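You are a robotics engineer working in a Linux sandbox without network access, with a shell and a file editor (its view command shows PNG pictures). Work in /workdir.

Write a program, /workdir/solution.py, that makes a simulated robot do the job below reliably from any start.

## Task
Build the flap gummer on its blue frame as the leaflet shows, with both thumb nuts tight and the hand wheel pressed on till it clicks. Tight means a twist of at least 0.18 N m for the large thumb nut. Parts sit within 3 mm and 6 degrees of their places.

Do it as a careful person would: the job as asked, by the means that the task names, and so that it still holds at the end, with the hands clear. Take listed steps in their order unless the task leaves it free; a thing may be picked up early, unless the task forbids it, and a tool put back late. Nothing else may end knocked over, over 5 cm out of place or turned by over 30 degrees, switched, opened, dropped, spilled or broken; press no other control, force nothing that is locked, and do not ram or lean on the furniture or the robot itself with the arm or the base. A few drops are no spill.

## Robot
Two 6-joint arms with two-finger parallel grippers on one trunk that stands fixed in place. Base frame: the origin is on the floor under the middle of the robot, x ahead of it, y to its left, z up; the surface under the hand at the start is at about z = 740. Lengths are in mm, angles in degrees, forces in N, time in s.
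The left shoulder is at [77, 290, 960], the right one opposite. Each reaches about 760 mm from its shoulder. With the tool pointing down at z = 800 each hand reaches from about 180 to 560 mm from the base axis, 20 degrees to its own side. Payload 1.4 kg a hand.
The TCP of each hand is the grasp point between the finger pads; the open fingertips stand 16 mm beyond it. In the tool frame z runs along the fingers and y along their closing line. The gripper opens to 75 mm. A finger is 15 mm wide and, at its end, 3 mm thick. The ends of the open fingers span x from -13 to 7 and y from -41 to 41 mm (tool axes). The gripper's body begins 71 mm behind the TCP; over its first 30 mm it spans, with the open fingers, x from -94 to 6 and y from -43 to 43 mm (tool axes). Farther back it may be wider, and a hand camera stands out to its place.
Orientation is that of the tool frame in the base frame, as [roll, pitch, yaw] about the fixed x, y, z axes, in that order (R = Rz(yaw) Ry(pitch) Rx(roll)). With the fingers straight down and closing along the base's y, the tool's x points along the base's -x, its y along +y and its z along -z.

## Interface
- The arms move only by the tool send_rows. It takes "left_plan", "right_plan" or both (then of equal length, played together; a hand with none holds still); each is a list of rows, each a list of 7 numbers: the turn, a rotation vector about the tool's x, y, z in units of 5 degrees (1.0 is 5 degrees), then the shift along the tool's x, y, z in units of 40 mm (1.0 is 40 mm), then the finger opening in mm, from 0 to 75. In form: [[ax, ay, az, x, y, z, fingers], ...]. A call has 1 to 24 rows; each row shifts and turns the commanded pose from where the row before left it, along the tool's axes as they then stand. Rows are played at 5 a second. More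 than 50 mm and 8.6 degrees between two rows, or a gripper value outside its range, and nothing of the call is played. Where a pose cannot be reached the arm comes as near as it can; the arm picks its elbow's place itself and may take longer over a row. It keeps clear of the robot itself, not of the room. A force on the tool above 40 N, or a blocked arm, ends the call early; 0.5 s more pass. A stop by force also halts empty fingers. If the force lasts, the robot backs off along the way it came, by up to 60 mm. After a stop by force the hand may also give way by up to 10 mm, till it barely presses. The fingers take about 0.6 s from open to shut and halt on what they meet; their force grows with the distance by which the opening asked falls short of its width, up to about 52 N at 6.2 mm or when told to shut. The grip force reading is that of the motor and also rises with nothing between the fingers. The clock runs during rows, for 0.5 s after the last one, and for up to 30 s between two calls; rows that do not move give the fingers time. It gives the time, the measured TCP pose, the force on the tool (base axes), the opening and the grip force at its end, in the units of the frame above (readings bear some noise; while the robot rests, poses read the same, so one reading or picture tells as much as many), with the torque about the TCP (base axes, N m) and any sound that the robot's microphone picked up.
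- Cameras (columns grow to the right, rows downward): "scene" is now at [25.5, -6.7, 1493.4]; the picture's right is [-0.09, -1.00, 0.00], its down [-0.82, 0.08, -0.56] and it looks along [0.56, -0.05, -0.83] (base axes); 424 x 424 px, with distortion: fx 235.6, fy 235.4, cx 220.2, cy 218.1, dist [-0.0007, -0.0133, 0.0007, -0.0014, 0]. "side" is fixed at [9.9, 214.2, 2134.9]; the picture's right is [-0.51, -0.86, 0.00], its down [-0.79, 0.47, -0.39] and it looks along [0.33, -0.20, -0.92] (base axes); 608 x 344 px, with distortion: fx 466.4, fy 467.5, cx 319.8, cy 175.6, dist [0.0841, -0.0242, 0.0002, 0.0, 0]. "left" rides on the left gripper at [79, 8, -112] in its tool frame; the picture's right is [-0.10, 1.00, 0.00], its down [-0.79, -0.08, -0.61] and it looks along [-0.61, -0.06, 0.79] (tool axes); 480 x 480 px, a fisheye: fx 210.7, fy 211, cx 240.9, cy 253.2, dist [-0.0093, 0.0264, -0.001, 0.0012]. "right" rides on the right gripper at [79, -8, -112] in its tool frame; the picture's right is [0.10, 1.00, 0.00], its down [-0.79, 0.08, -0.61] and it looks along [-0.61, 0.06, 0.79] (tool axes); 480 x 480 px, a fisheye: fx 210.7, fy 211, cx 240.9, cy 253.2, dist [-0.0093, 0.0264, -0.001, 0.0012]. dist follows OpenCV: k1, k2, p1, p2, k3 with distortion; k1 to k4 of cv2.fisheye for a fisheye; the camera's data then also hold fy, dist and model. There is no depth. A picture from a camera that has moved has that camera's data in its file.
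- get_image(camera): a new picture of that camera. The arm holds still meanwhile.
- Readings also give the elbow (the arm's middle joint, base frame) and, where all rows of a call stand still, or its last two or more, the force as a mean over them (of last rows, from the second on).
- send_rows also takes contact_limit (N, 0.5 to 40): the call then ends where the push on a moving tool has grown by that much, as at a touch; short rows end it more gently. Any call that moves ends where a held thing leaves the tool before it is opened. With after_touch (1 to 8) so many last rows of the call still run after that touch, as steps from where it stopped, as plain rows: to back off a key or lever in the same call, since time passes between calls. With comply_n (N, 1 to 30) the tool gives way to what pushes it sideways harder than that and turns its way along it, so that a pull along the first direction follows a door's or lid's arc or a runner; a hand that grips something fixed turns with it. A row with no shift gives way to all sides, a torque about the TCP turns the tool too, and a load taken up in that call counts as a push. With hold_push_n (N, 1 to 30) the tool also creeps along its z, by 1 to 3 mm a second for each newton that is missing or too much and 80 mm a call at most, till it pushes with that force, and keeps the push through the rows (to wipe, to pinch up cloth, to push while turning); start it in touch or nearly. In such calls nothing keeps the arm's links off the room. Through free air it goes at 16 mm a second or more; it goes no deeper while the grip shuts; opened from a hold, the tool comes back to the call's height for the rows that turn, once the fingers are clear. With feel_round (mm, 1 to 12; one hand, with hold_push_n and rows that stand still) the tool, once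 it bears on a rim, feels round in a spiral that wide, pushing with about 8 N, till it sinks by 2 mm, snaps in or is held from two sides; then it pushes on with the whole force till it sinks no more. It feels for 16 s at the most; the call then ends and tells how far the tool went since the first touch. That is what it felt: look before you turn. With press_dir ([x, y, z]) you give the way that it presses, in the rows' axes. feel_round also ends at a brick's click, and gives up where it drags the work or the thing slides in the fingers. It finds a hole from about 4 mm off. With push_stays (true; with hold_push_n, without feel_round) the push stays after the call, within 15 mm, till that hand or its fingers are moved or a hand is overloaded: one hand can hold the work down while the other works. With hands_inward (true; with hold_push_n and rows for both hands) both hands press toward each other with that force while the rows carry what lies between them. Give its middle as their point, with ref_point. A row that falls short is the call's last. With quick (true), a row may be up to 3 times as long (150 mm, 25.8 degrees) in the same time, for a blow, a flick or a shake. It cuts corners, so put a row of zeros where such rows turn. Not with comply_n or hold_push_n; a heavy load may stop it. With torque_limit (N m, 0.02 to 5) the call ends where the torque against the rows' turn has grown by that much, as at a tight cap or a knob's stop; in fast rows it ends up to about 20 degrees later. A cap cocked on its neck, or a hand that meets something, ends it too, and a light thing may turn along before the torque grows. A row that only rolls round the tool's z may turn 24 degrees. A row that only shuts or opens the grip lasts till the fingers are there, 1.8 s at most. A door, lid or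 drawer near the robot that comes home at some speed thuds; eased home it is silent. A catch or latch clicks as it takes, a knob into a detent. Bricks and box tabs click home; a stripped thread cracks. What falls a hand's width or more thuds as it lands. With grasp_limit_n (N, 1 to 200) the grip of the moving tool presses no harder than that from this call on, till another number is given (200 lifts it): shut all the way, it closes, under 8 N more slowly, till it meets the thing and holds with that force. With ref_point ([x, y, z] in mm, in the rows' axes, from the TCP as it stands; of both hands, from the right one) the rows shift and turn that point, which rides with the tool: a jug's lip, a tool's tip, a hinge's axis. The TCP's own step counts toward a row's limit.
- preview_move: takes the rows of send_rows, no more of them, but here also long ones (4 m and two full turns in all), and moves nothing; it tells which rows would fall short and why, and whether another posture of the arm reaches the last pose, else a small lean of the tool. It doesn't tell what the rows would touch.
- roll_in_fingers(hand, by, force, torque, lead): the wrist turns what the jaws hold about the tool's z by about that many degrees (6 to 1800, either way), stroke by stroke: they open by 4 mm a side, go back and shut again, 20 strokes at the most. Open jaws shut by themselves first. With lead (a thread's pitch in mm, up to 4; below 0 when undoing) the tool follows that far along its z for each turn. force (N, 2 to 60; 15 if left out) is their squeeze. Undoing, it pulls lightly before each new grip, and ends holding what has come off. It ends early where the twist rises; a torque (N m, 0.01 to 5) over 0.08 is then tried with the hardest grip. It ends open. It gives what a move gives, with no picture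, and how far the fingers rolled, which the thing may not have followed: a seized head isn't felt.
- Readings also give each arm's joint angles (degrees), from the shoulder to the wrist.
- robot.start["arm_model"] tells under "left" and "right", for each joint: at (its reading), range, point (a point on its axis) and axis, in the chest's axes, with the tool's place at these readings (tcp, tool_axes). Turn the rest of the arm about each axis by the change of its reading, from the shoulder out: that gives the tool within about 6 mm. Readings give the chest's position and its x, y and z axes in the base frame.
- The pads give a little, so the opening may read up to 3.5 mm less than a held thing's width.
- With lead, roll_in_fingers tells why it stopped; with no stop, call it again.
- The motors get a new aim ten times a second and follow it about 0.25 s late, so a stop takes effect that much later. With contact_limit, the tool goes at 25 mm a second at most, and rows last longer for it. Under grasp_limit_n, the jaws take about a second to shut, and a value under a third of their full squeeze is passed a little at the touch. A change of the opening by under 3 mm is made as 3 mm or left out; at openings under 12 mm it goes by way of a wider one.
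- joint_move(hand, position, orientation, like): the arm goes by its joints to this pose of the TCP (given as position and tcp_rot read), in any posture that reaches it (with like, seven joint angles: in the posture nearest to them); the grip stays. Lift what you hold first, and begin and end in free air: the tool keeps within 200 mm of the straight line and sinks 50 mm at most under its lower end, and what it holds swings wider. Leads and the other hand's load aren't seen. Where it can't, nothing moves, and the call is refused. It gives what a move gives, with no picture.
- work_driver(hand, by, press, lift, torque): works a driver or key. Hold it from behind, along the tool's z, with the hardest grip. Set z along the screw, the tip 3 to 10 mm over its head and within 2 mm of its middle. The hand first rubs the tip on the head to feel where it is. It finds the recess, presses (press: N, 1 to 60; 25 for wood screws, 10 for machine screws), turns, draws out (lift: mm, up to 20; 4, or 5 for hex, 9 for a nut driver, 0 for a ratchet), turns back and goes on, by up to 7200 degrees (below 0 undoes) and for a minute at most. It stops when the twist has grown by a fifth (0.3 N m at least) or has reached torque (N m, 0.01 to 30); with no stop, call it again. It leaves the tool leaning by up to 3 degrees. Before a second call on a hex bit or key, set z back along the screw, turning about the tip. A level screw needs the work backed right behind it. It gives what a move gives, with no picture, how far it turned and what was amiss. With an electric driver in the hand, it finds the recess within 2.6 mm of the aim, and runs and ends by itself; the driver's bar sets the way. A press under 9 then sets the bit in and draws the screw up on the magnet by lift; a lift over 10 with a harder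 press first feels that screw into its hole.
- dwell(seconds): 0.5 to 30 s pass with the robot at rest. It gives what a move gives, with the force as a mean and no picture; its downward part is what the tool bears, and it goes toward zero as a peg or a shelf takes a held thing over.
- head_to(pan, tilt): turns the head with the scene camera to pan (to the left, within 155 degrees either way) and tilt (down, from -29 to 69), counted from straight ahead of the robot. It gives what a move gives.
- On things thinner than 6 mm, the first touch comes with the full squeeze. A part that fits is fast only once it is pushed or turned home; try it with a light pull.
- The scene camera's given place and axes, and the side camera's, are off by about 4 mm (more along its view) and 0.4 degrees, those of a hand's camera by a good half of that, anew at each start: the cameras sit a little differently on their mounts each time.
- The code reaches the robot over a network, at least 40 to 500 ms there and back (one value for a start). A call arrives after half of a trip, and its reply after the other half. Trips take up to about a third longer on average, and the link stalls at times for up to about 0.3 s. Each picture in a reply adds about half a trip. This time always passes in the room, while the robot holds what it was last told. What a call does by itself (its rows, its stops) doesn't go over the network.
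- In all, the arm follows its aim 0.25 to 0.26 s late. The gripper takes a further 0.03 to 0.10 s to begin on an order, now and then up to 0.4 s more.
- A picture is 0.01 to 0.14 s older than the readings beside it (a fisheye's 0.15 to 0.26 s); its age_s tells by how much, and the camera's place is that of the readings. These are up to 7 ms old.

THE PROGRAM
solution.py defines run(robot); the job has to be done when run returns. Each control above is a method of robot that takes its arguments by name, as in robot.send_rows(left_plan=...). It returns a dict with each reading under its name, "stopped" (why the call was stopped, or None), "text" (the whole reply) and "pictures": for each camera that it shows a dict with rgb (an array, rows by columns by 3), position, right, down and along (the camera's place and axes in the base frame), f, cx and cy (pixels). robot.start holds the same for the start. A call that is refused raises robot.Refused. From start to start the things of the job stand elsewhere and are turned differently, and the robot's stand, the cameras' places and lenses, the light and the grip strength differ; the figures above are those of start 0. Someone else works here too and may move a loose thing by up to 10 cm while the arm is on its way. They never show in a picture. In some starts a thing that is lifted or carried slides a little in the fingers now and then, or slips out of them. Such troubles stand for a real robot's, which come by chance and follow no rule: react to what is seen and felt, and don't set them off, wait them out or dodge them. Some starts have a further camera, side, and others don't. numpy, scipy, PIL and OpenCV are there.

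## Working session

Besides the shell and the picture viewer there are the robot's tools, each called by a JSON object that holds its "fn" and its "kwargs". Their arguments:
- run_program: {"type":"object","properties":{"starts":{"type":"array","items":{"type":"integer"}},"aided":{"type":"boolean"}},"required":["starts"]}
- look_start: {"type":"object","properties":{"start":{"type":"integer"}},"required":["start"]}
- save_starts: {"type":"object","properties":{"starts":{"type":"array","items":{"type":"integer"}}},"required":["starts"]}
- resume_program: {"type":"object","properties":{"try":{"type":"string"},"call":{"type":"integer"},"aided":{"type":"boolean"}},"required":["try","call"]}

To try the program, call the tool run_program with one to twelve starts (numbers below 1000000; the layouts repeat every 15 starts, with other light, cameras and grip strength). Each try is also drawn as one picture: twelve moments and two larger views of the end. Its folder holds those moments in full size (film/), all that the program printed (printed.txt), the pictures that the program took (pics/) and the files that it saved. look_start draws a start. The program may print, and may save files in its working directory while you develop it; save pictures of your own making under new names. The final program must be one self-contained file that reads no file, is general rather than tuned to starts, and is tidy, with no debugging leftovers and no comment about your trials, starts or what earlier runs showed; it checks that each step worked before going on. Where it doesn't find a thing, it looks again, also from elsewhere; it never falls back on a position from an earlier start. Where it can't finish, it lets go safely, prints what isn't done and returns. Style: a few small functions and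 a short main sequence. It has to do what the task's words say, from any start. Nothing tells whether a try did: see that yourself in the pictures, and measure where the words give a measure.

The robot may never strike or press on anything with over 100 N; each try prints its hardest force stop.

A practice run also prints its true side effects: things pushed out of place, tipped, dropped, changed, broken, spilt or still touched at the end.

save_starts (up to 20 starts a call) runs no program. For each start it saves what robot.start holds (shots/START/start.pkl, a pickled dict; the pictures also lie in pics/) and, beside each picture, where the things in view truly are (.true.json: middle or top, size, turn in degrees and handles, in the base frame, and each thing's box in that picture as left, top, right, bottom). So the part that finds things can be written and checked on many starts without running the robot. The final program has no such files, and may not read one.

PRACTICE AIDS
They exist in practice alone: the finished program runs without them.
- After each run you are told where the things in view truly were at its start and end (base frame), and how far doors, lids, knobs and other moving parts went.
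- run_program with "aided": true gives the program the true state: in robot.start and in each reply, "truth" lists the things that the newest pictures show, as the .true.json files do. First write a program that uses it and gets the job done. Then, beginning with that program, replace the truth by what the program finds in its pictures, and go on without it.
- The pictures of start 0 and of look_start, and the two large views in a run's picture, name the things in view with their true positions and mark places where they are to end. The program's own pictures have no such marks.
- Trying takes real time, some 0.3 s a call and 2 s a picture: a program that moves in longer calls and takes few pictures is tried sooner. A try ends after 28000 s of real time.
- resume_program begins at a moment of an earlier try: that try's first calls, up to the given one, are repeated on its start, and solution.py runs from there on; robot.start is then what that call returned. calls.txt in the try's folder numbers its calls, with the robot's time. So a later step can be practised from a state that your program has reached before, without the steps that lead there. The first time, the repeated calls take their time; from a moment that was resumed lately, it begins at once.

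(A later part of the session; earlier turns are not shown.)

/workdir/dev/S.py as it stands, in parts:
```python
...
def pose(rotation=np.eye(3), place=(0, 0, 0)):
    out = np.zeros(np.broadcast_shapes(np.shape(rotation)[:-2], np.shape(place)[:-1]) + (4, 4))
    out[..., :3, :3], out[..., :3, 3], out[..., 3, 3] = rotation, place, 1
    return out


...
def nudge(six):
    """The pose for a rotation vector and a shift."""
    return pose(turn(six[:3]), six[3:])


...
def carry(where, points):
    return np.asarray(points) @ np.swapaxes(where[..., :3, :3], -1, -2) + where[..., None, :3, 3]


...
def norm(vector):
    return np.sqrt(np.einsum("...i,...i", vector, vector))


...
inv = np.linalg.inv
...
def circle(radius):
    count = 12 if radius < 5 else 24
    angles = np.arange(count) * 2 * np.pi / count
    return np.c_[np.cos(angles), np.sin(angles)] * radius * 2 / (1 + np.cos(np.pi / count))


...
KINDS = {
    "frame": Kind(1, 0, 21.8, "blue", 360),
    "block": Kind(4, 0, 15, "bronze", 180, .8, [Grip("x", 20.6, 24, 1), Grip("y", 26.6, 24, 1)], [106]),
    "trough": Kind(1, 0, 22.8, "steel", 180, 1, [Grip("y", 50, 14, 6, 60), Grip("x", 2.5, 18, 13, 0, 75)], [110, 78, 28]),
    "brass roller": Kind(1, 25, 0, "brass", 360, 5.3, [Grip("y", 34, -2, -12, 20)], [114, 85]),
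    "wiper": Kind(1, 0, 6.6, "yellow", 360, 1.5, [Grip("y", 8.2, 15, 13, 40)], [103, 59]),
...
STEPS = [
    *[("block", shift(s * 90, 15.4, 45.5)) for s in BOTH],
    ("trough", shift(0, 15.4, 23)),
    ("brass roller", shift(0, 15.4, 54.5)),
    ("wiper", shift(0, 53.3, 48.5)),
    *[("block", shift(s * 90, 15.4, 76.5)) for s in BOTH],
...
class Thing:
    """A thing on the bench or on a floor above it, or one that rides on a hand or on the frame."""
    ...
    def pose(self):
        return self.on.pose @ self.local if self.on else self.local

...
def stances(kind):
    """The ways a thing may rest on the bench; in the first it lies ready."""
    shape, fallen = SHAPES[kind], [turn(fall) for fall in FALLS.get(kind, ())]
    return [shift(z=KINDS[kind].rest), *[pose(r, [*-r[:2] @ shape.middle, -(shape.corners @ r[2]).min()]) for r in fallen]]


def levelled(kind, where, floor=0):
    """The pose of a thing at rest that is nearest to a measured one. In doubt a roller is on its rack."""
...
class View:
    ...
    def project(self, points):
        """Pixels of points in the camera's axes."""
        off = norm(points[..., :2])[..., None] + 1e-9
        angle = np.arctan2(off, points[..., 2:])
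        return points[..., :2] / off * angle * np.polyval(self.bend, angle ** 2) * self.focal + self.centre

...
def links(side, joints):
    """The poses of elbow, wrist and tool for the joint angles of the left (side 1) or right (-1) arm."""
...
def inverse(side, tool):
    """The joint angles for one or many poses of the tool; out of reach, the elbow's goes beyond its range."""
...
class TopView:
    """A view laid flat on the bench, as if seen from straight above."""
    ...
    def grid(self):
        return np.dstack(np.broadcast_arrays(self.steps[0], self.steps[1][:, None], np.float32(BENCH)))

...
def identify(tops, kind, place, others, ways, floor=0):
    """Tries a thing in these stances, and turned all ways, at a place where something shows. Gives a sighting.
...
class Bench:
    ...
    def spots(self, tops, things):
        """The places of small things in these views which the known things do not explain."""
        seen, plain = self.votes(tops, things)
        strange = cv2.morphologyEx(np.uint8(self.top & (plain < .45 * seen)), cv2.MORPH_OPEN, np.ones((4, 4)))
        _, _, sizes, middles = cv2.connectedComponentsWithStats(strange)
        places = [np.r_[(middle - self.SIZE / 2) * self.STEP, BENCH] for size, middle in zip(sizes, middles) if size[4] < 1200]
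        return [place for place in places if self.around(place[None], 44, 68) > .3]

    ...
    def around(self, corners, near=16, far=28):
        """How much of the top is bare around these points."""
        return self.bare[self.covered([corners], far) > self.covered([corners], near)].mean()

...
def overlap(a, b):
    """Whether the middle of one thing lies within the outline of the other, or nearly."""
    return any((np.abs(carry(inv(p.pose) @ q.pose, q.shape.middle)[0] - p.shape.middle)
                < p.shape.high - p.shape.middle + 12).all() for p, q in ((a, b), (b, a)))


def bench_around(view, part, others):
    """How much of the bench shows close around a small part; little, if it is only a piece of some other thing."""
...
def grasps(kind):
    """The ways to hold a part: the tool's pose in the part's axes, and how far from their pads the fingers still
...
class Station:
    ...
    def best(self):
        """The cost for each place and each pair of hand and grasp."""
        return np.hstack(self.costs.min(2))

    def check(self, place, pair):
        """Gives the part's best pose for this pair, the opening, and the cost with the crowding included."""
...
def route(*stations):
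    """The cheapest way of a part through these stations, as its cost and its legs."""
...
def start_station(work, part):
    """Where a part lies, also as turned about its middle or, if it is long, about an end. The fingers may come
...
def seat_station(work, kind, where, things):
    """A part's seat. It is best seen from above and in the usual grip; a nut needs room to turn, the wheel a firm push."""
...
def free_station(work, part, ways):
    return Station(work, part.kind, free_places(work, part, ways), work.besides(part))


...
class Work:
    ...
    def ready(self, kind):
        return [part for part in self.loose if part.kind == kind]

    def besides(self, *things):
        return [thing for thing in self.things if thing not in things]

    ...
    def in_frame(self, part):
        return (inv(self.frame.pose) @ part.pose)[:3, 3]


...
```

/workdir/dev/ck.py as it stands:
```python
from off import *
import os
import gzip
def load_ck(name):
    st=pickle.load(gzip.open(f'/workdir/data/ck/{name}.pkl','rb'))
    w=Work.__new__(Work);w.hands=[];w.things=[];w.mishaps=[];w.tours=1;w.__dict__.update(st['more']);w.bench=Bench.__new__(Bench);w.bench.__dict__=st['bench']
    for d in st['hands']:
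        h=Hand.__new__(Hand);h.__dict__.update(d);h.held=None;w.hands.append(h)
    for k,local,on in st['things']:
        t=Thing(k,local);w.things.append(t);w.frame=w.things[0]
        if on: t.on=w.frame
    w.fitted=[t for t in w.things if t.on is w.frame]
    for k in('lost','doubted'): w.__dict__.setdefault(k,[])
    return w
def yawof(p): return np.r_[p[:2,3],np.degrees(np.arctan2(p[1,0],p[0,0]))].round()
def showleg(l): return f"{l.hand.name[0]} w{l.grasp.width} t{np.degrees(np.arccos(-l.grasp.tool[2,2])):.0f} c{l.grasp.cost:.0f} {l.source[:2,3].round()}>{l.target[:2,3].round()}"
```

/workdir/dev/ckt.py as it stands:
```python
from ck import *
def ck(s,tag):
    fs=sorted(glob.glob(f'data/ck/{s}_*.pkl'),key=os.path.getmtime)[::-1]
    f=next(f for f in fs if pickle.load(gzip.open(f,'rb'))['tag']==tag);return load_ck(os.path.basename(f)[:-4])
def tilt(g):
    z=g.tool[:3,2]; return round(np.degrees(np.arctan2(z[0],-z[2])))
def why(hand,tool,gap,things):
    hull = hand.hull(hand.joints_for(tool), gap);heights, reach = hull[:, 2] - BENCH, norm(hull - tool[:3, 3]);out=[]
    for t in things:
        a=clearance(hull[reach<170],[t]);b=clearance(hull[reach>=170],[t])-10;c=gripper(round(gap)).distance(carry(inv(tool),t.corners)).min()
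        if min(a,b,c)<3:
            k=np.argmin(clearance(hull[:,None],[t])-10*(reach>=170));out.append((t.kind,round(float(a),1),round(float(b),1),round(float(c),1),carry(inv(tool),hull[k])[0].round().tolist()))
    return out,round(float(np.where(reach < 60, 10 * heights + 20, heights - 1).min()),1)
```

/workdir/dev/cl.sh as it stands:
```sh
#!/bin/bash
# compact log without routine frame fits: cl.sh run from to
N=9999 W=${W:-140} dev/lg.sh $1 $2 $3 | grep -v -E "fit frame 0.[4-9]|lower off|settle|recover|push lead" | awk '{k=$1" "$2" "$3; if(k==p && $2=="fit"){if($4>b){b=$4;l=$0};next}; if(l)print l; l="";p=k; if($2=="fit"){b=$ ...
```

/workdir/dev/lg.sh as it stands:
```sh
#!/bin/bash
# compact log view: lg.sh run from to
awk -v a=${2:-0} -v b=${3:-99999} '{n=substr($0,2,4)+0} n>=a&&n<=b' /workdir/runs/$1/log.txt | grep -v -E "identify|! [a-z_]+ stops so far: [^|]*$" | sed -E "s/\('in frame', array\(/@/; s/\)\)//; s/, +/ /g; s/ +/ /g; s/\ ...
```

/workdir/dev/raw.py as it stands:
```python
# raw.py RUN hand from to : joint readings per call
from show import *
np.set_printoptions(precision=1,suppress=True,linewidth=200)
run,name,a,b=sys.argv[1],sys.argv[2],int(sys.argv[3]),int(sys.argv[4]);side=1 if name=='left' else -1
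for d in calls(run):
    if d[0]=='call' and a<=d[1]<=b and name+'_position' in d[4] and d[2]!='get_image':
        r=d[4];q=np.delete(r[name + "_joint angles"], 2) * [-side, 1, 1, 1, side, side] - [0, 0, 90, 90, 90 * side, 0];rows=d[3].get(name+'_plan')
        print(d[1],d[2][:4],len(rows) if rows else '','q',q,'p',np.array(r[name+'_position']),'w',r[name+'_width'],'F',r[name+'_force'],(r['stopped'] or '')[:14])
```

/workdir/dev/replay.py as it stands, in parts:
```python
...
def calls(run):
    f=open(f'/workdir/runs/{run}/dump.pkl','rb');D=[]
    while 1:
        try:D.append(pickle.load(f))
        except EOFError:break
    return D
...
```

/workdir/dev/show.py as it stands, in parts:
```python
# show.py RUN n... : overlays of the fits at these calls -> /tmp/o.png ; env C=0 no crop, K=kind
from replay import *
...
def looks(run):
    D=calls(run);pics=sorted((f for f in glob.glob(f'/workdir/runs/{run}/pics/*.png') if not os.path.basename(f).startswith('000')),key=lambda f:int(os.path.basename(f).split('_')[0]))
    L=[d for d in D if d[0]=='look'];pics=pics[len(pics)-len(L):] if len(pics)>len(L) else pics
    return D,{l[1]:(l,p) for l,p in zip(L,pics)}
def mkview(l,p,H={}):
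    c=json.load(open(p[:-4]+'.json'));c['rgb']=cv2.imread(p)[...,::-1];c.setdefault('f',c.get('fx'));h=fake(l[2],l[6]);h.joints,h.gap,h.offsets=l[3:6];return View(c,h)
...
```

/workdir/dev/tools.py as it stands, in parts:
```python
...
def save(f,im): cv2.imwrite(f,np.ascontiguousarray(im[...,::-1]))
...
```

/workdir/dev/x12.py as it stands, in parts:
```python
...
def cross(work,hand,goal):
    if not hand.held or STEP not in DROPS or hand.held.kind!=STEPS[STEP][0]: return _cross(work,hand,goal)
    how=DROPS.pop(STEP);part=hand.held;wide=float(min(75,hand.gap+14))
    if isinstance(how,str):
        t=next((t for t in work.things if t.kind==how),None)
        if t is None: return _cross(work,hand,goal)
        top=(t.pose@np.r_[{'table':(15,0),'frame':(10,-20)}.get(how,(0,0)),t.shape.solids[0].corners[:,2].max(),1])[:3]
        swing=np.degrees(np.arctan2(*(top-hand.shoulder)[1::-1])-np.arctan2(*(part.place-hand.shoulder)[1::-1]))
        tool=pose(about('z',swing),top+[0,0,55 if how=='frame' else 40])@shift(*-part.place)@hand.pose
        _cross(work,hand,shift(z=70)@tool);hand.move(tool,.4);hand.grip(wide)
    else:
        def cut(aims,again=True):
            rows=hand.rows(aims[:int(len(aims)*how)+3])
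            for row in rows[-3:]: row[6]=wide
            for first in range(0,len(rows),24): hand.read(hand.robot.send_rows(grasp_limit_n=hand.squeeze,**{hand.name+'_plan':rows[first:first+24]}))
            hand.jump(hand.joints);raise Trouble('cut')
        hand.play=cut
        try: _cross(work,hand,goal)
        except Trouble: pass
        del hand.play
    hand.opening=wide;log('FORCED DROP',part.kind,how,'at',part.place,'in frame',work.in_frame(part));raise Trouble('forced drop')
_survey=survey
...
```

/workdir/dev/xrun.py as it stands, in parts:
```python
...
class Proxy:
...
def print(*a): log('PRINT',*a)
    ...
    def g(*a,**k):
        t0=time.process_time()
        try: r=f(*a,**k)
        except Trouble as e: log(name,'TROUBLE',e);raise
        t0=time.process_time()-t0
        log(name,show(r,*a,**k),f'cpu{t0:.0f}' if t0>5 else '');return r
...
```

```bash
cd /workdir; for s in 110 111 112 113 114 115 116 117 118 119; do f=runs/028_start$s/log.txt; echo "== $s tighten $(grep -c 'tighten True' $f) push $(grep -c 'push_home True' $f) done $(grep -c 'ALL DONE' $f)"; grep -E 'PRINT|GAVE|FORCED|search_plates \[\(' $f | grep -v 'since forced drop' | sed -E 's/^\[ *([0-9]+) [ 0-9.]+\]/\1/; s/PRINT Trying again, since (the )?//; s/ at \[[^]]*\] in frame//; s/FORCED DROP/DROP/; s/\.[0-9]+//g; s/ +/ /g; s/ arm was stopped: stopped in row [0-9]+ \([a-z ]+\)//; s/np.float64|array//g' | cut -c1-70 | paste -sd';'; done
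```

```text
== 110 tighten 2 push 1 done 1
244 block is not where it was.;346 DROP trough 0 [184 -29 168];837 cap does not go in.;903 DROP buffer table [-380 -243 95];912 search_plates [('buffer', ([ 701, -358, 759]), (19))] ;1137 right: the held thing left the tool; the commanded pose is now th;1313 DROP wheel 0 [-218 -23 54];1407 right: the held thing left the tool; the commanded pose is now th;1455 DROP fence 0 [-151 14 166]
== 111 tighten 2 push 1 done 1
289 DROP block frame [ 7 -19 76];298 search_plates [('block', ([388, -23. , 765]), (25))] cpu25;620 DROP cap 0 [321. 147 165];629 search_plates [('cap', ([ 516, -451, 759]), (19))] ;821 buffer does not go in.;873 DROP buffer 0 [126 138 168];1252 DROP table 0 [222 106 177]
== 112 tighten 2 push 0 done 1
278 fingers did not get the block.;399 trough is not where it was.;445 trough is not in the fingers as it was.;634 block is not where it was.;753 left: the arm was blocked; the commanded pose is now the measured ;839 left: the arm was blocked; the commanded pose is now the measured ;849 GAVE UP 7 no more surveys;1029 DROP nut table [-374 -17 64];1038 search_plates [('nut', ([ 551, -382, 759]), (19))] ;1042 nut is not where it was.;1051 search_plates [('nut', ([ 551, -381, 759]), (19))] ;1320 DROP wheel 0 [-327 91 66];1480 wheel is not where it was.;1490 GAVE UP 14 no more surveys;1572 DROP fence 0 [-258 -91 72]
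== 113 tighten 2 push 1 done 1
229 DROP trough 0 [-256 20 171];508 DROP cap 0 [ 590 -164 53. ];641 DROP buffer 0 [351 7 175. ];1091 DROP fence table [-16. -36 112];1104 search_plates [('fence', ([361, 10, 812. ]), (71))] cpu6
== 114 tighten 2 push 0 done 1
247 trough is not where it was.;412 DROP block 0 [-84 75. 164];666 block is not where it was.;676 GAVE UP 6 no more surveys;750 DROP cap table [ 98. 357 81];759 search_plates [('cap', ([789, 313, 759]), (19))] ;778 cap is not where it was.;806 fingers did not get the cap.;827 fingers did not get the cap.;846 fingers did not get the cap.;879 cap is not where it was.;1260 DROP wheel 0 [ 21 102 182];1393 wheel is not where it was.;1402 GAVE UP 14 no more surveys;1435 DROP table 0 [230 127 132]
== 115 tighten 2 push 1 done 1
202 block is not where it was.;652 right: the force on the tool passed its limit at 40 N (the reading;801 DROP buffer 0 [-138 -17. 149];1222 DROP fence 0 [-350 -120 160. ]
== 116 tighten 2 push 1 done 1
98 right: the held thing left the tool; the commanded pose is now the ;622 GAVE UP 6 no more surveys;637 DROP red roller 0 [-111 109 188];687 DROP cap 0 [245 70 176];706 fingers do not get down beside the cap.;730 cap is not where it was.;776 left: the held thing left the tool; the commanded pose is now the ;970 cap is not where it was.;979 GAVE UP 9 no more surveys;1189 right: the held thing left the tool; the commanded pose is now th;1211 right: the held thing left the tool; the commanded pose is now th;1245 nut is upside down.;1425 DROP wheel 0 [279 3 72];1590 DROP fence 0 [415 -77 19]
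== 117 tighten 2 push 1 done 1
324 DROP block trough [ 377 -100 41. ];375 block is not where it was.;599 brass roller does not sit at its place.;877 GAVE UP 6 no more surveys;1189 DROP buffer 0 [-232 77 159];1552 hand wheel does not click.;1658 DROP table 0 [-266 9 66];1706 DROP fence 0 [-128 -43 157]
== 118 tighten 2 push 1 done 1
665 DROP cap 0 [-187 -167 168];756 fingers do not get down beside the buffer.;782 DROP buffer 0 [316 59 132];1185 DROP wheel 0 [-13 -72. 156]
== 119 tighten 2 push 1 done 0
400 DROP block table [279 25 54. ];409 search_plates [('block', ([ 487, -356, 759]), (19))] ;412 block is not where it was.;421 search_plates [('block', ([ 487, -357, 759]), (19))] ;424 block is not where it was.;433 search_plates [('block', ([ 487, -356, 759]), (19))] ;436 block is not where it was.;445 search_plates [('block', ([ 487, -356, 759]), (19))] ;448 block is not where it was.;457 search_plates [('block', ([ 487, -356, 759]), (19))] ;460 block is not where it was.;469 search_plates [('block', ([ 487, -356, 759]), (19))] ;472 block is not where it was.;481 search_plates [('block', ([ 488, -356, 759]), (19))] ;484 block is not where it was.;493 search_plates [('block', ([ 488, -356, 759]), (19))] ;496 block is not where it was.;505 search_plates [('block', ([ 488, -356, 759]), (19))] ;505 GAVE UP 6 the block could not be fitted;718 nut is upside down.;915 DROP nut 0 [ 340 -111 66];955 nut is upside down.;1085 nut does not go in.;1178 nut is not on its stud.;1187 search_plates [('block', ([ 488, -356, 759]), (19))] ;1668 DROP fence 0 [221 -55 118. ];1922 fence does not go in.;2025 fence does not go in.
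```

```bash
cd /workdir; N=24 W=200 dev/cl.sh 028_start112 745 850 | cut -c1-200; ./py dev/raw.py 028_start112 left 750 754 | cut -c1-120;  N=9 W=200 dev/cl.sh 028_start119 409 413; N=6 W=200 dev/cl.sh 028_start112 1039 1042; N=99 W=200 dev/cl.sh 028_start119 1680 2050 | grep -E "plan|dip" | cut -c1-110 | head -8
```

```text
746 dip 21.3 went 18.9 F [0.8 0.1 0.2]
746 enter 
747 sink True 
748 grip 0/200 -> 20.3 57.8 z 108.3 F [-1.7 1.8 0.8]
749 grip 42/200 -> 42.2 0.1 z 108.5 F [0.2 0.3 -0.3]
751 fit block 0.66 moved [0.3 0.3 -0.1 0.2 -0.5 0.7] @[-0.3 -0.3 -0.1 89.8 15.9 77.2] TRUE [89.7 14.8] foot 78 tilt 0
751 see_mounted [0.3 0.3 -0.1 -0.4 -0.3 0.7] 
751 mount 
751 CHECKPOINT 7
751 plan red roller 17.5 l w27.8 t30 c0 [641 142]>[441 -31] q[-35 43 -7 -55 -18 -35] 
752 ! send_rows stopped in row 24: the arm was blocked; 
753 PRINT Trying again since the left arm was stopped: stopped in row 24: the arm was blocked; 
754 grip 75/200 -> 75.0 0.1 z 68.2 F [2.4 -0.5 -0.7]
755 grip 75/200 -> 75.0 0.1 z 66.5 F [2.5 -0.5 -0.8]
757 ! send_rows stopped in row 24: the arm was blocked; 
834 survey 21 missing [] offsets [-2.6 -0.9 -0.1 -4.6 -0.5 1] [-2.8 0 -0.3 2.6 -0.7 2.8] cpu17
834 plan red roller 20.0 l w27.8 t30 c0 [639 142]>[436 -30] q[-35 42 -5 -56 -17 -34] 
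838 ! send_rows stopped in row 24: the arm was blocked; 
839 PRINT Trying again since the left arm was stopped: stopped in row 24: the arm was blocked; 
840 grip 75/200 -> 75.0 0.1 z 315.6 F [2.4 0.2 0.5]
841 grip 75/200 -> 75.0 0.2 z 315.0 F [2.1 -0.4 1.1]
849 search 20 missing ['red roller'] offsets [-2.6 -0.9 -0.1 -4.6 -0.5 1] [-2.8 0 -0.3 2.6 -0.7 2.8] 
849 GAVE UP 7 no more surveys
849 CHECKPOINT 8
750 send 9 q [-40.9  22.8  12.9 -53.6  33.6  49.3] p [404.5  86.8 880.1] w 42.2 F [1.1, -0.7, -0.6] 
752 send 24 q [ -8.5  79.5 -72.5 -15.1 -26.3 -80. ] p [605.7 183.9 797.2] w 75.0 F [1.2, -0.9, -1.0] stopped in row
753 join  q [ -8.4  79.4 -71.4 -14.5 -26.3 -80.1] p [599.5 185.  792.5] w 75.0 F [2.5, -1.1, 0.0] 
754 send 3 q [ -8.5  77.7 -68.9 -16.9 -26.3 -80.1] p [604.5 183.7 796.9] w 75.0 F [2.4, -0.5, -0.7] 
409 search_plates [('block' array([487.8 -356.1 759.8]) np.float64(19.799999999999955] 
409 search 21 missing [] offsets [-0.4 -0.2 0 1.6 -1.2 -1.7] [-1.3 -0.1 0.6 4 -0.3 -1.9] cpu5
409 plan block 9.0 r w20.6 t10 c0 [488 -356]>[446 -171] q[19 33 -1 -48 -1 -6] 
412 fit block 0.71 moved [0.3 0.3 0.7 1.1 1.3 0.2] z 20.0 
412 PRINT Trying again since the block is not where it was.
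413 grip 75/200 -> 74.9 0.0 z 125.8 F [-0.2 -0.3 -0.5]
1042 fit nut 0.62 moved [-0.6 -0.5 0 -3.1 -1.1 1.7] z 21.5 
1042 PRINT Trying again since the nut is not where it was.
1686 dip 14.0 went 8.3 F [-1.9 0.3 3.3]
1693 plan fence inf 
1826 plan fence 10.6 r w51.6 t0 c0 [371 -299]>[387 -158] q[31 29 14 -48 1 72] 
1838 dip 14.6 went 5.9 F [-0.4 0.3 5.1]
1850 dip 17.8 went 6.3 F [-1.3 -0.4 4.8]
1855 dip 18.3 went 5.7 F [-1.7 -0.1 6.2]
1860 dip 22.6 went 9.6 F [-3.3 -1.5 5.0]
1865 dip 18.7 went 5.9 F [-1.8 -1.4 3.4]
```

```bash
cd /workdir; cat > /tmp/lost.py <<'E'
from show import *
ims=[]
for run,n,place in (('028_start112',1329,None),('028_start114',1269,None),('028_start114',421,(528,391,753)),('028_start116',107,(407,-204,750)),('028_start116',739,(479,-370,744)),('028_start119',412,(487,-356,770))):
    D,L=looks(run);k=max(k for k in L if k<=n);v=mkview(*L[k]);im=v.raw.copy()
    if place:
        p=v.project(carry(inv(v.pose),np.array(place,float)))[0];cv2.circle(im,tuple(int(x) for x in p),22,(255,0,255),1)
    cv2.putText(im,f'{run[-3:]} {k}',(5,20),0,.7,(255,255,0),2);ims.append(cv2.resize(im,(400,400)))
save('/tmp/o.png',grid(ims,3))
E
./py /tmp/lost.py
```

```text
(no output)
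```

View /tmp/o.png

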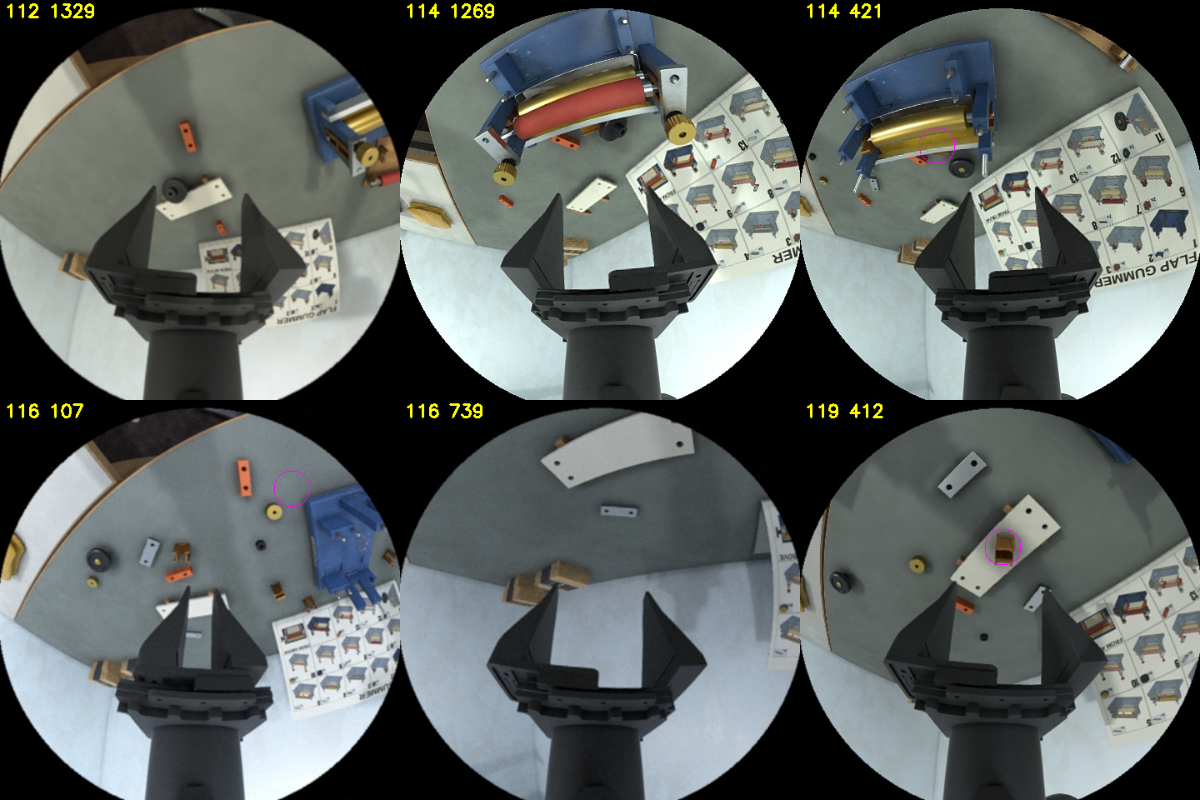

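```bash
cd /workdir; cat > /tmp/t8.py <<'E'
from ckt import *
from show import calls
import S
np.set_printoptions(precision=0,suppress=True,linewidth=200)
w=ck(112,7);h=w.hands[0];x=next(d for d in calls('028_start112') if d[0]=='call' and d[1]==752)
T=links(1,h.aim)[2]
for i,r in enumerate(x[3]['left_plan']):
    T=T@nudge(np.array(r[:6])*[5,5,5,40,40,40])
    if i%3==2: print(i,inverse(1,T),T[:3,3])
print(h.offsets.round(1))
E
./py /tmp/t8.py; ./py dev/raw.py 028_start112 left 753 758 | cut -c1-110;./py dev/raw.py 028_start112 left 836 839 | cut -c1-110; grep -h "arm was blocked" runs/02[678]_start*/log.txt | grep -c '!'; for f in $(grep -l "! send_rows.*arm was blocked" runs/02[678]_start*/log.txt); do r=$(basename $(dirname $f)); for n in $(grep "! send_rows.*arm was blocked" $f | cut -c2-5); do for h in left right; do ./py dev/raw.py $r $h $n $n | grep -E "send [0-9]+" | sed "s/^/$r /" | cut -c1-105; done; done; done
```

```text
2 [-40.  23.   7. -46.  30.  42.] [404.  89. 902.]
5 [-35.  30.  -3. -42.  21.  23.] [429.  92. 893.]
8 [-30.  38. -17. -37.  10.   1.] [469. 102. 894.]
11 [-24.  46. -30. -32.  -0. -22.] [512. 117. 892.]
14 [-18.  54. -43. -26. -11. -45.] [555. 136. 889.]
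17 [-13.  61. -57. -21. -21. -67.] [594. 158. 886.]
20 [ -8.  70. -68. -18. -28. -82.] [626. 180. 871.]
23 [ -8.  76. -70. -19. -26. -81.] [621. 188. 821.]
[-3. -1. -0. -4. -0.  1.]
753 join  q [ -8.4  79.4 -71.4 -14.5 -26.3 -80.1] p [599.5 185.  792.5] w 75.0 F [2.5, -1.1, 0.0] 
754 send 3 q [ -8.5  77.7 -68.9 -16.9 -26.3 -80.1] p [604.5 183.7 796.9] w 75.0 F [2.4, -0.5, -0.7] 
755 send 3 q [ -8.5  78.7 -70.4 -16.1 -26.3 -80.1] p [603.9 183.4 794.5] w 75.0 F [2.5, -0.5, -0.8] 
756 send 9 q [ -8.5  72.9 -69.1 -13.3 -26.6 -80.1] p [601.9 182.8 840.7] w 75.0 F [3.0, -1.1, -0.4] 
757 send 24 q [-21.1  41.5 -16.8 -54.9  20.   21.1] p [565.7 149.8 885.9] w 75.0 F [-3.0, 0.6, -0.9] stopped i
758 join  q [-21.1  41.4 -15.1 -54.9  20.   21. ] p [558.2 153.1 876.8] w 75.0 F [-4.8, 1.4, -1.0] 
836 send  q [ 60.1 -25.2  14.6  -9.7   0.5  -0.1] p [ 148.4  456.1 1062.1] w 75.0 F [0.3, -0.1, -1.2] 
837 join  q [ 60.1 -25.2  14.6  -9.7   0.5  -0.1] p [ 148.4  456.1 1062.1] w 75.0 F [-0.1, -0.7, -0.5] 
838 send 24 q [ -3.8  53.4 -70.7 -15.1 -26.5 -75.4] p [ 624.5  226.3 1037.5] w 75.0 F [4.0, -0.1, 0.3] stopped
839 join  q [ -3.7  53.7 -71.3 -13.9 -26.5 -75.4] p [ 621.8  227.1 1035.8] w 75.0 F [2.5, -0.2, 1.5] 
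10
026_start65 1096 send 6 q [ 63.9  60.5 -19.1 -44.7 -52.6  32. ] p [387.4  35.  814.7] w 52.5 F [-1.1, 2.2
026_start65 1118 send 7 q [ 63.6  60.9 -20.1 -44.  -52.6  31.9] p [389.7  35.2 815.2] w 52.5 F [0.7, 1.5,
026_start65 1138 send 10 q [ 64.1  59.6 -16.6 -44.1 -52.7  32.9] p [381.8  26.2 814. ] w 52.5 F [-1.2, 2.
026_start65 1209 send 6 q [ 63.4  70.7 -35.6 -27.3 -55.8  22.8] p [389.7  30.3 808.8] w 52.5 F [-1.0, 0.0
026_start65 1242 send 6 q [ 63.6  71.9 -37.5 -20.6 -56.7  21.5] p [384.   19.8 815.3] w 52.5 F [-0.5, -2.
026_start67 259 send 24 q [-31.5  51.2 -70.2 -19.1 -10.3 -19.5] p [ 524.    -2.5 1047. ] w 74.8 F [1.8, -
026_start69 324 send 21 q [105.9  27.5  29.2 -20.6 -15.9  19. ] p [ 73.9 467.5 861.1] w 75.0 F [-0.4, -0.
028_start112 752 send 24 q [ -8.5  79.5 -72.5 -15.1 -26.3 -80. ] p [605.7 183.9 797.2] w 75.0 F [1.2, -0.
028_start112 757 send 24 q [-21.1  41.5 -16.8 -54.9  20.   21.1] p [565.7 149.8 885.9] w 75.0 F [-3.0, 0.
028_start112 838 send 24 q [ -3.8  53.4 -70.7 -15.1 -26.5 -75.4] p [ 624.5  226.3 1037.5] w 75.0 F [4.0, 
```

```bash
cd /workdir; cat > /tmp/t9.py <<'E'
from ckt import *
from show import *
import S
np.set_printoptions(precision=0,suppress=True,linewidth=200)
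def go(run,n,back,kind,place,tag):
    D,L=looks(run);wd=next(d for d in D if d[0]=='world' and d[1]>=n);w=ck(int(run[-3:]),tag)
    w.things=[Thing(k,p) for k,p,on in wd[2]];w.frame=w.things[0];w.bench.__dict__=wd[3]
    tops=[TopView(mkview(*L[k])) for k in sorted(L) if n-back<k<=n];place=np.array(place,float)
    sp=w.bench.spots(tops,w.things);print(run,len(tops),'views; spots near',[s[:2] for s in sp if norm((s-place)[:2])<70],'of',len(sp),'around',w.bench.around(place[None],44,68).round(2))
    for off in ((0,0),(20,0),(-20,0),(0,20),(0,-20)):
        share,_,fits=identify(tops,kind,place+[*off,0],w.things,stances(kind))
        if fits:
            new=Thing(kind,levelled(kind,fits[0].pose))
            print('  ',off,'%.2f'%share,['%.2f'%f.share for f in fits],new.place,new.pose[2,:3],'overlap',[t.kind for t in w.things if t.kind in KINDS and overlap(new,t)],'around %.2f %.2f'%(w.bench.around(new.corners),bench_around(fits[0].view,new,w.things)))
            if share>.4: break
a=sys.argv[1:];go(a[0],int(a[1]),int(a[2]),a[3],eval(a[4]),int(a[5]))
E
N=999 dev/cl.sh 028_start116 98 980 | grep -E "search |survey|CHECK|plan (block|cap)|PRINT" | cut -c1-75 | sed -n '1,4p;12,40p' | paste -sd';'
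```

```text
98 PRINT Trying again since the right arm was stopped: stopped in row 6: th;107 search 20 missing ['block'] offsets [-0.4 -0.3 0 1.7 1.2 0] [-1.1 0.1 -;281 CHECKPOINT 0;281 plan block 16.9 l w20.6 t40 c0 [618 40]>[430 54] q[-40 29 22 -83 25 36];382 CHECKPOINT 2;423 CHECKPOINT 3;457 CHECKPOINT 4;495 CHECKPOINT 5;495 plan block 16.9 l w20.6 t40 c0 [618 40]>[430 51] q[-41 25 20 -77 25 36];525 CHECKPOINT 6;607 survey 21 missing [] offsets [-0.8 -0.2 0.1 1.2 1.7 0.4] [-1.2 0.2 -0.4;607 plan block inf ;622 plan block inf ;622 plan block inf ;622 GAVE UP 6 no more surveys;622 CHECKPOINT 7;637 PRINT Trying again since forced drop.;646 search 21 missing [] offsets [-0.8 -0.2 0.1 1.2 1.7 0.4] [-1.2 0.2 -0.4;671 CHECKPOINT 8;671 plan cap 18.3 r w57.8 t20 c0 [411 -466]>[432 51] q[43 53 -38 -30 14 50];671 plan cap 31.7 r w57.8 t45 c0 [682 -540]>[416 224] q[56 66 -25 -88 2 4] ;687 PRINT Trying again since forced drop.;696 search 20 missing ['cap'] offsets [-0.8 -0.2 0.1 1.2 1.7 0.4] [-1.2 0.2;696 plan cap 31.7 r w57.8 t45 c0 [682 -540]>[416 224] q[56 66 -25 -88 2 4] ;706 PRINT Trying again since the fingers do not get down beside the cap.;715 search 20 missing ['cap'] offsets [-0.8 -0.2 0.1 1.2 1.7 0.4] [-1.2 0.2;715 plan cap 35.9 r w57.8 t45 c0 [682 -540]>[416 224] q[56 66 -25 -88 2 4] ;730 PRINT Trying again since the cap is not where it was.;739 search 20 missing ['cap'] offsets [-0.8 -0.2 0.1 1.2 1.7 0.4] [-1.2 0.2;739 plan cap 34.4 r w57.8 t45 c0 [677 -539]>[416 224] q[56 66 -25 -88 2 4] ;760 plan cap 13.8 l w57.8 t10 c0 [420 232]>[432 51] q[-34 43 -19 -31 -10 -5;776 PRINT Trying again since the left arm was stopped: stopped in row 9: th;785 search 20 missing ['cap'] offsets [-0.8 -0.2 0.1 1.2 1.7 0.4] [-1.2 0.2
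```

```bash
cd /workdir; cat > /tmp/t10.py <<'E'
from ckt import *
import S
np.set_printoptions(precision=1,suppress=True,linewidth=200)
w=ck(116,7);p=w.ready('block')[0];print(p.pose[:3].round(2),w.in_frame(p))
st=start_station(w,p);print('self',route(st,st)[0])
ok=[]
for pair in range(2*len(st.grasps)):
    for pl in range(len(st.poses)):
        c0=st.best()[pl,pair];c=st.check(pl,pair)[2]
        if np.isfinite(c0): g=st.grasps[pair%len(st.grasps)];ok.append((pair//len(st.grasps),g.width,round(np.degrees(np.arccos(-g.tool[2,2]))),g.cost,pl,round(c0),c.round()))
print([tuple(map(float,o)) for o in ok if np.isfinite(o[-1])][:14],len(ok))
goal=seat_station(w,'block',w.frame.pose@STEPS[6][1],w.besides(p))
up=free_station(w,p,stances('block')[:1]);print('via up',route(start_station(w,p),up)[0],route(up,goal)[0])
for i in (1,2,3):
    f=free_station(w,p,stances('block')[i:i+1]);r=route(start_station(w,p),f,up,goal);print(i,r[0],[showleg(l)[:40] for l in r[1]])
E
./py /tmp/t10.py; ./py /tmp/t9.py 028_start116 979 120 cap "(479,-370,740)" 9; N=999 dev/cl.sh 028_start116 776 980 | grep -E "search |survey|plan |PRINT" | cut -c1-75 | paste -sd';'
```

```text
[[  -0.    -0.1    1.   382.2]
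 [   0.     1.     0.1 -202.7]
 [  -1.     0.    -0.   752.4]] [159.8 -45.3  12.4]
self 16.530659779975085
[(0.0, 26.6, 135.0, 0.0, 1.0, 15.0, 16.0), (0.0, 26.6, 135.0, 12.0, 1.0, 15.0, 17.0), (1.0, 26.6, 135.0, 0.0, 0.0, 4.0, 4.0), (1.0, 26.6, 135.0, 0.0, 1.0, 15.0, 16.0), (1.0, 26.6, 135.0, 0.0, 2.0, 15.0, 16.0), (1.0, 26.6, 135.0, 12.0, 0.0, 3.0, 4.0), (1.0, 26.6, 135.0, 12.0, 1.0, 15.0, 17.0), (1.0, 26.6, 135.0, 12.0, 2.0, 15.0, 16.0)] 9
via up inf 8.945979897198466
1 inf []
2 37.025643836753304 ['r w26.6 t135 c0 [ 382. -203.]>[ 368. -38', 'r w26.6 t56 c0 [ 368. -385.]>[ 516. -348', 'r w20.6 t10 c0 [ 516. -348.]>[ 440. -130']
3 inf []
028_start116 32 views; spots near [array([ 484., -376.]), array([ 482., -342.])] of 28 around 1.0
   (0, 0) 0.68 ['0.82', '0.79', '0.76'] [ 474. -369.  740.] [0. 0. 1.] overlap ['buffer'] around 0.99 1.00
776 PRINT Trying again since the left arm was stopped: stopped in row 9: th;785 search 20 missing ['cap'] offsets [-0.8 -0.2 0.1 1.2 1.7 0.4] [-1.2 0.2;785 plan cap 17.3 l w57.8 t0 c0 [421 230]>[432 51] q[-37 50 -32 -20 -2 -50];966 survey 21 missing [] offsets [-0.6 -0.1 0.2 1.3 1.4 0.3] [-1.3 0.1 -0.5;966 plan cap inf ;970 PRINT Trying again since the cap is not where it was.;979 search 20 missing ['cap'] offsets [-0.6 -0.1 0.2 1.3 1.4 0.3] [-1.3 0.1;979 GAVE UP 9 no more surveys;979 plan buffer 14.9 r w18 t20 c0 [490 -283]>[450 51] q[33 54 -35 -27 18 -1;979 plan buffer 14.6 r w18 t20 c0 [449 -340]>[450 51] q[33 54 -35 -27 18 -1
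```

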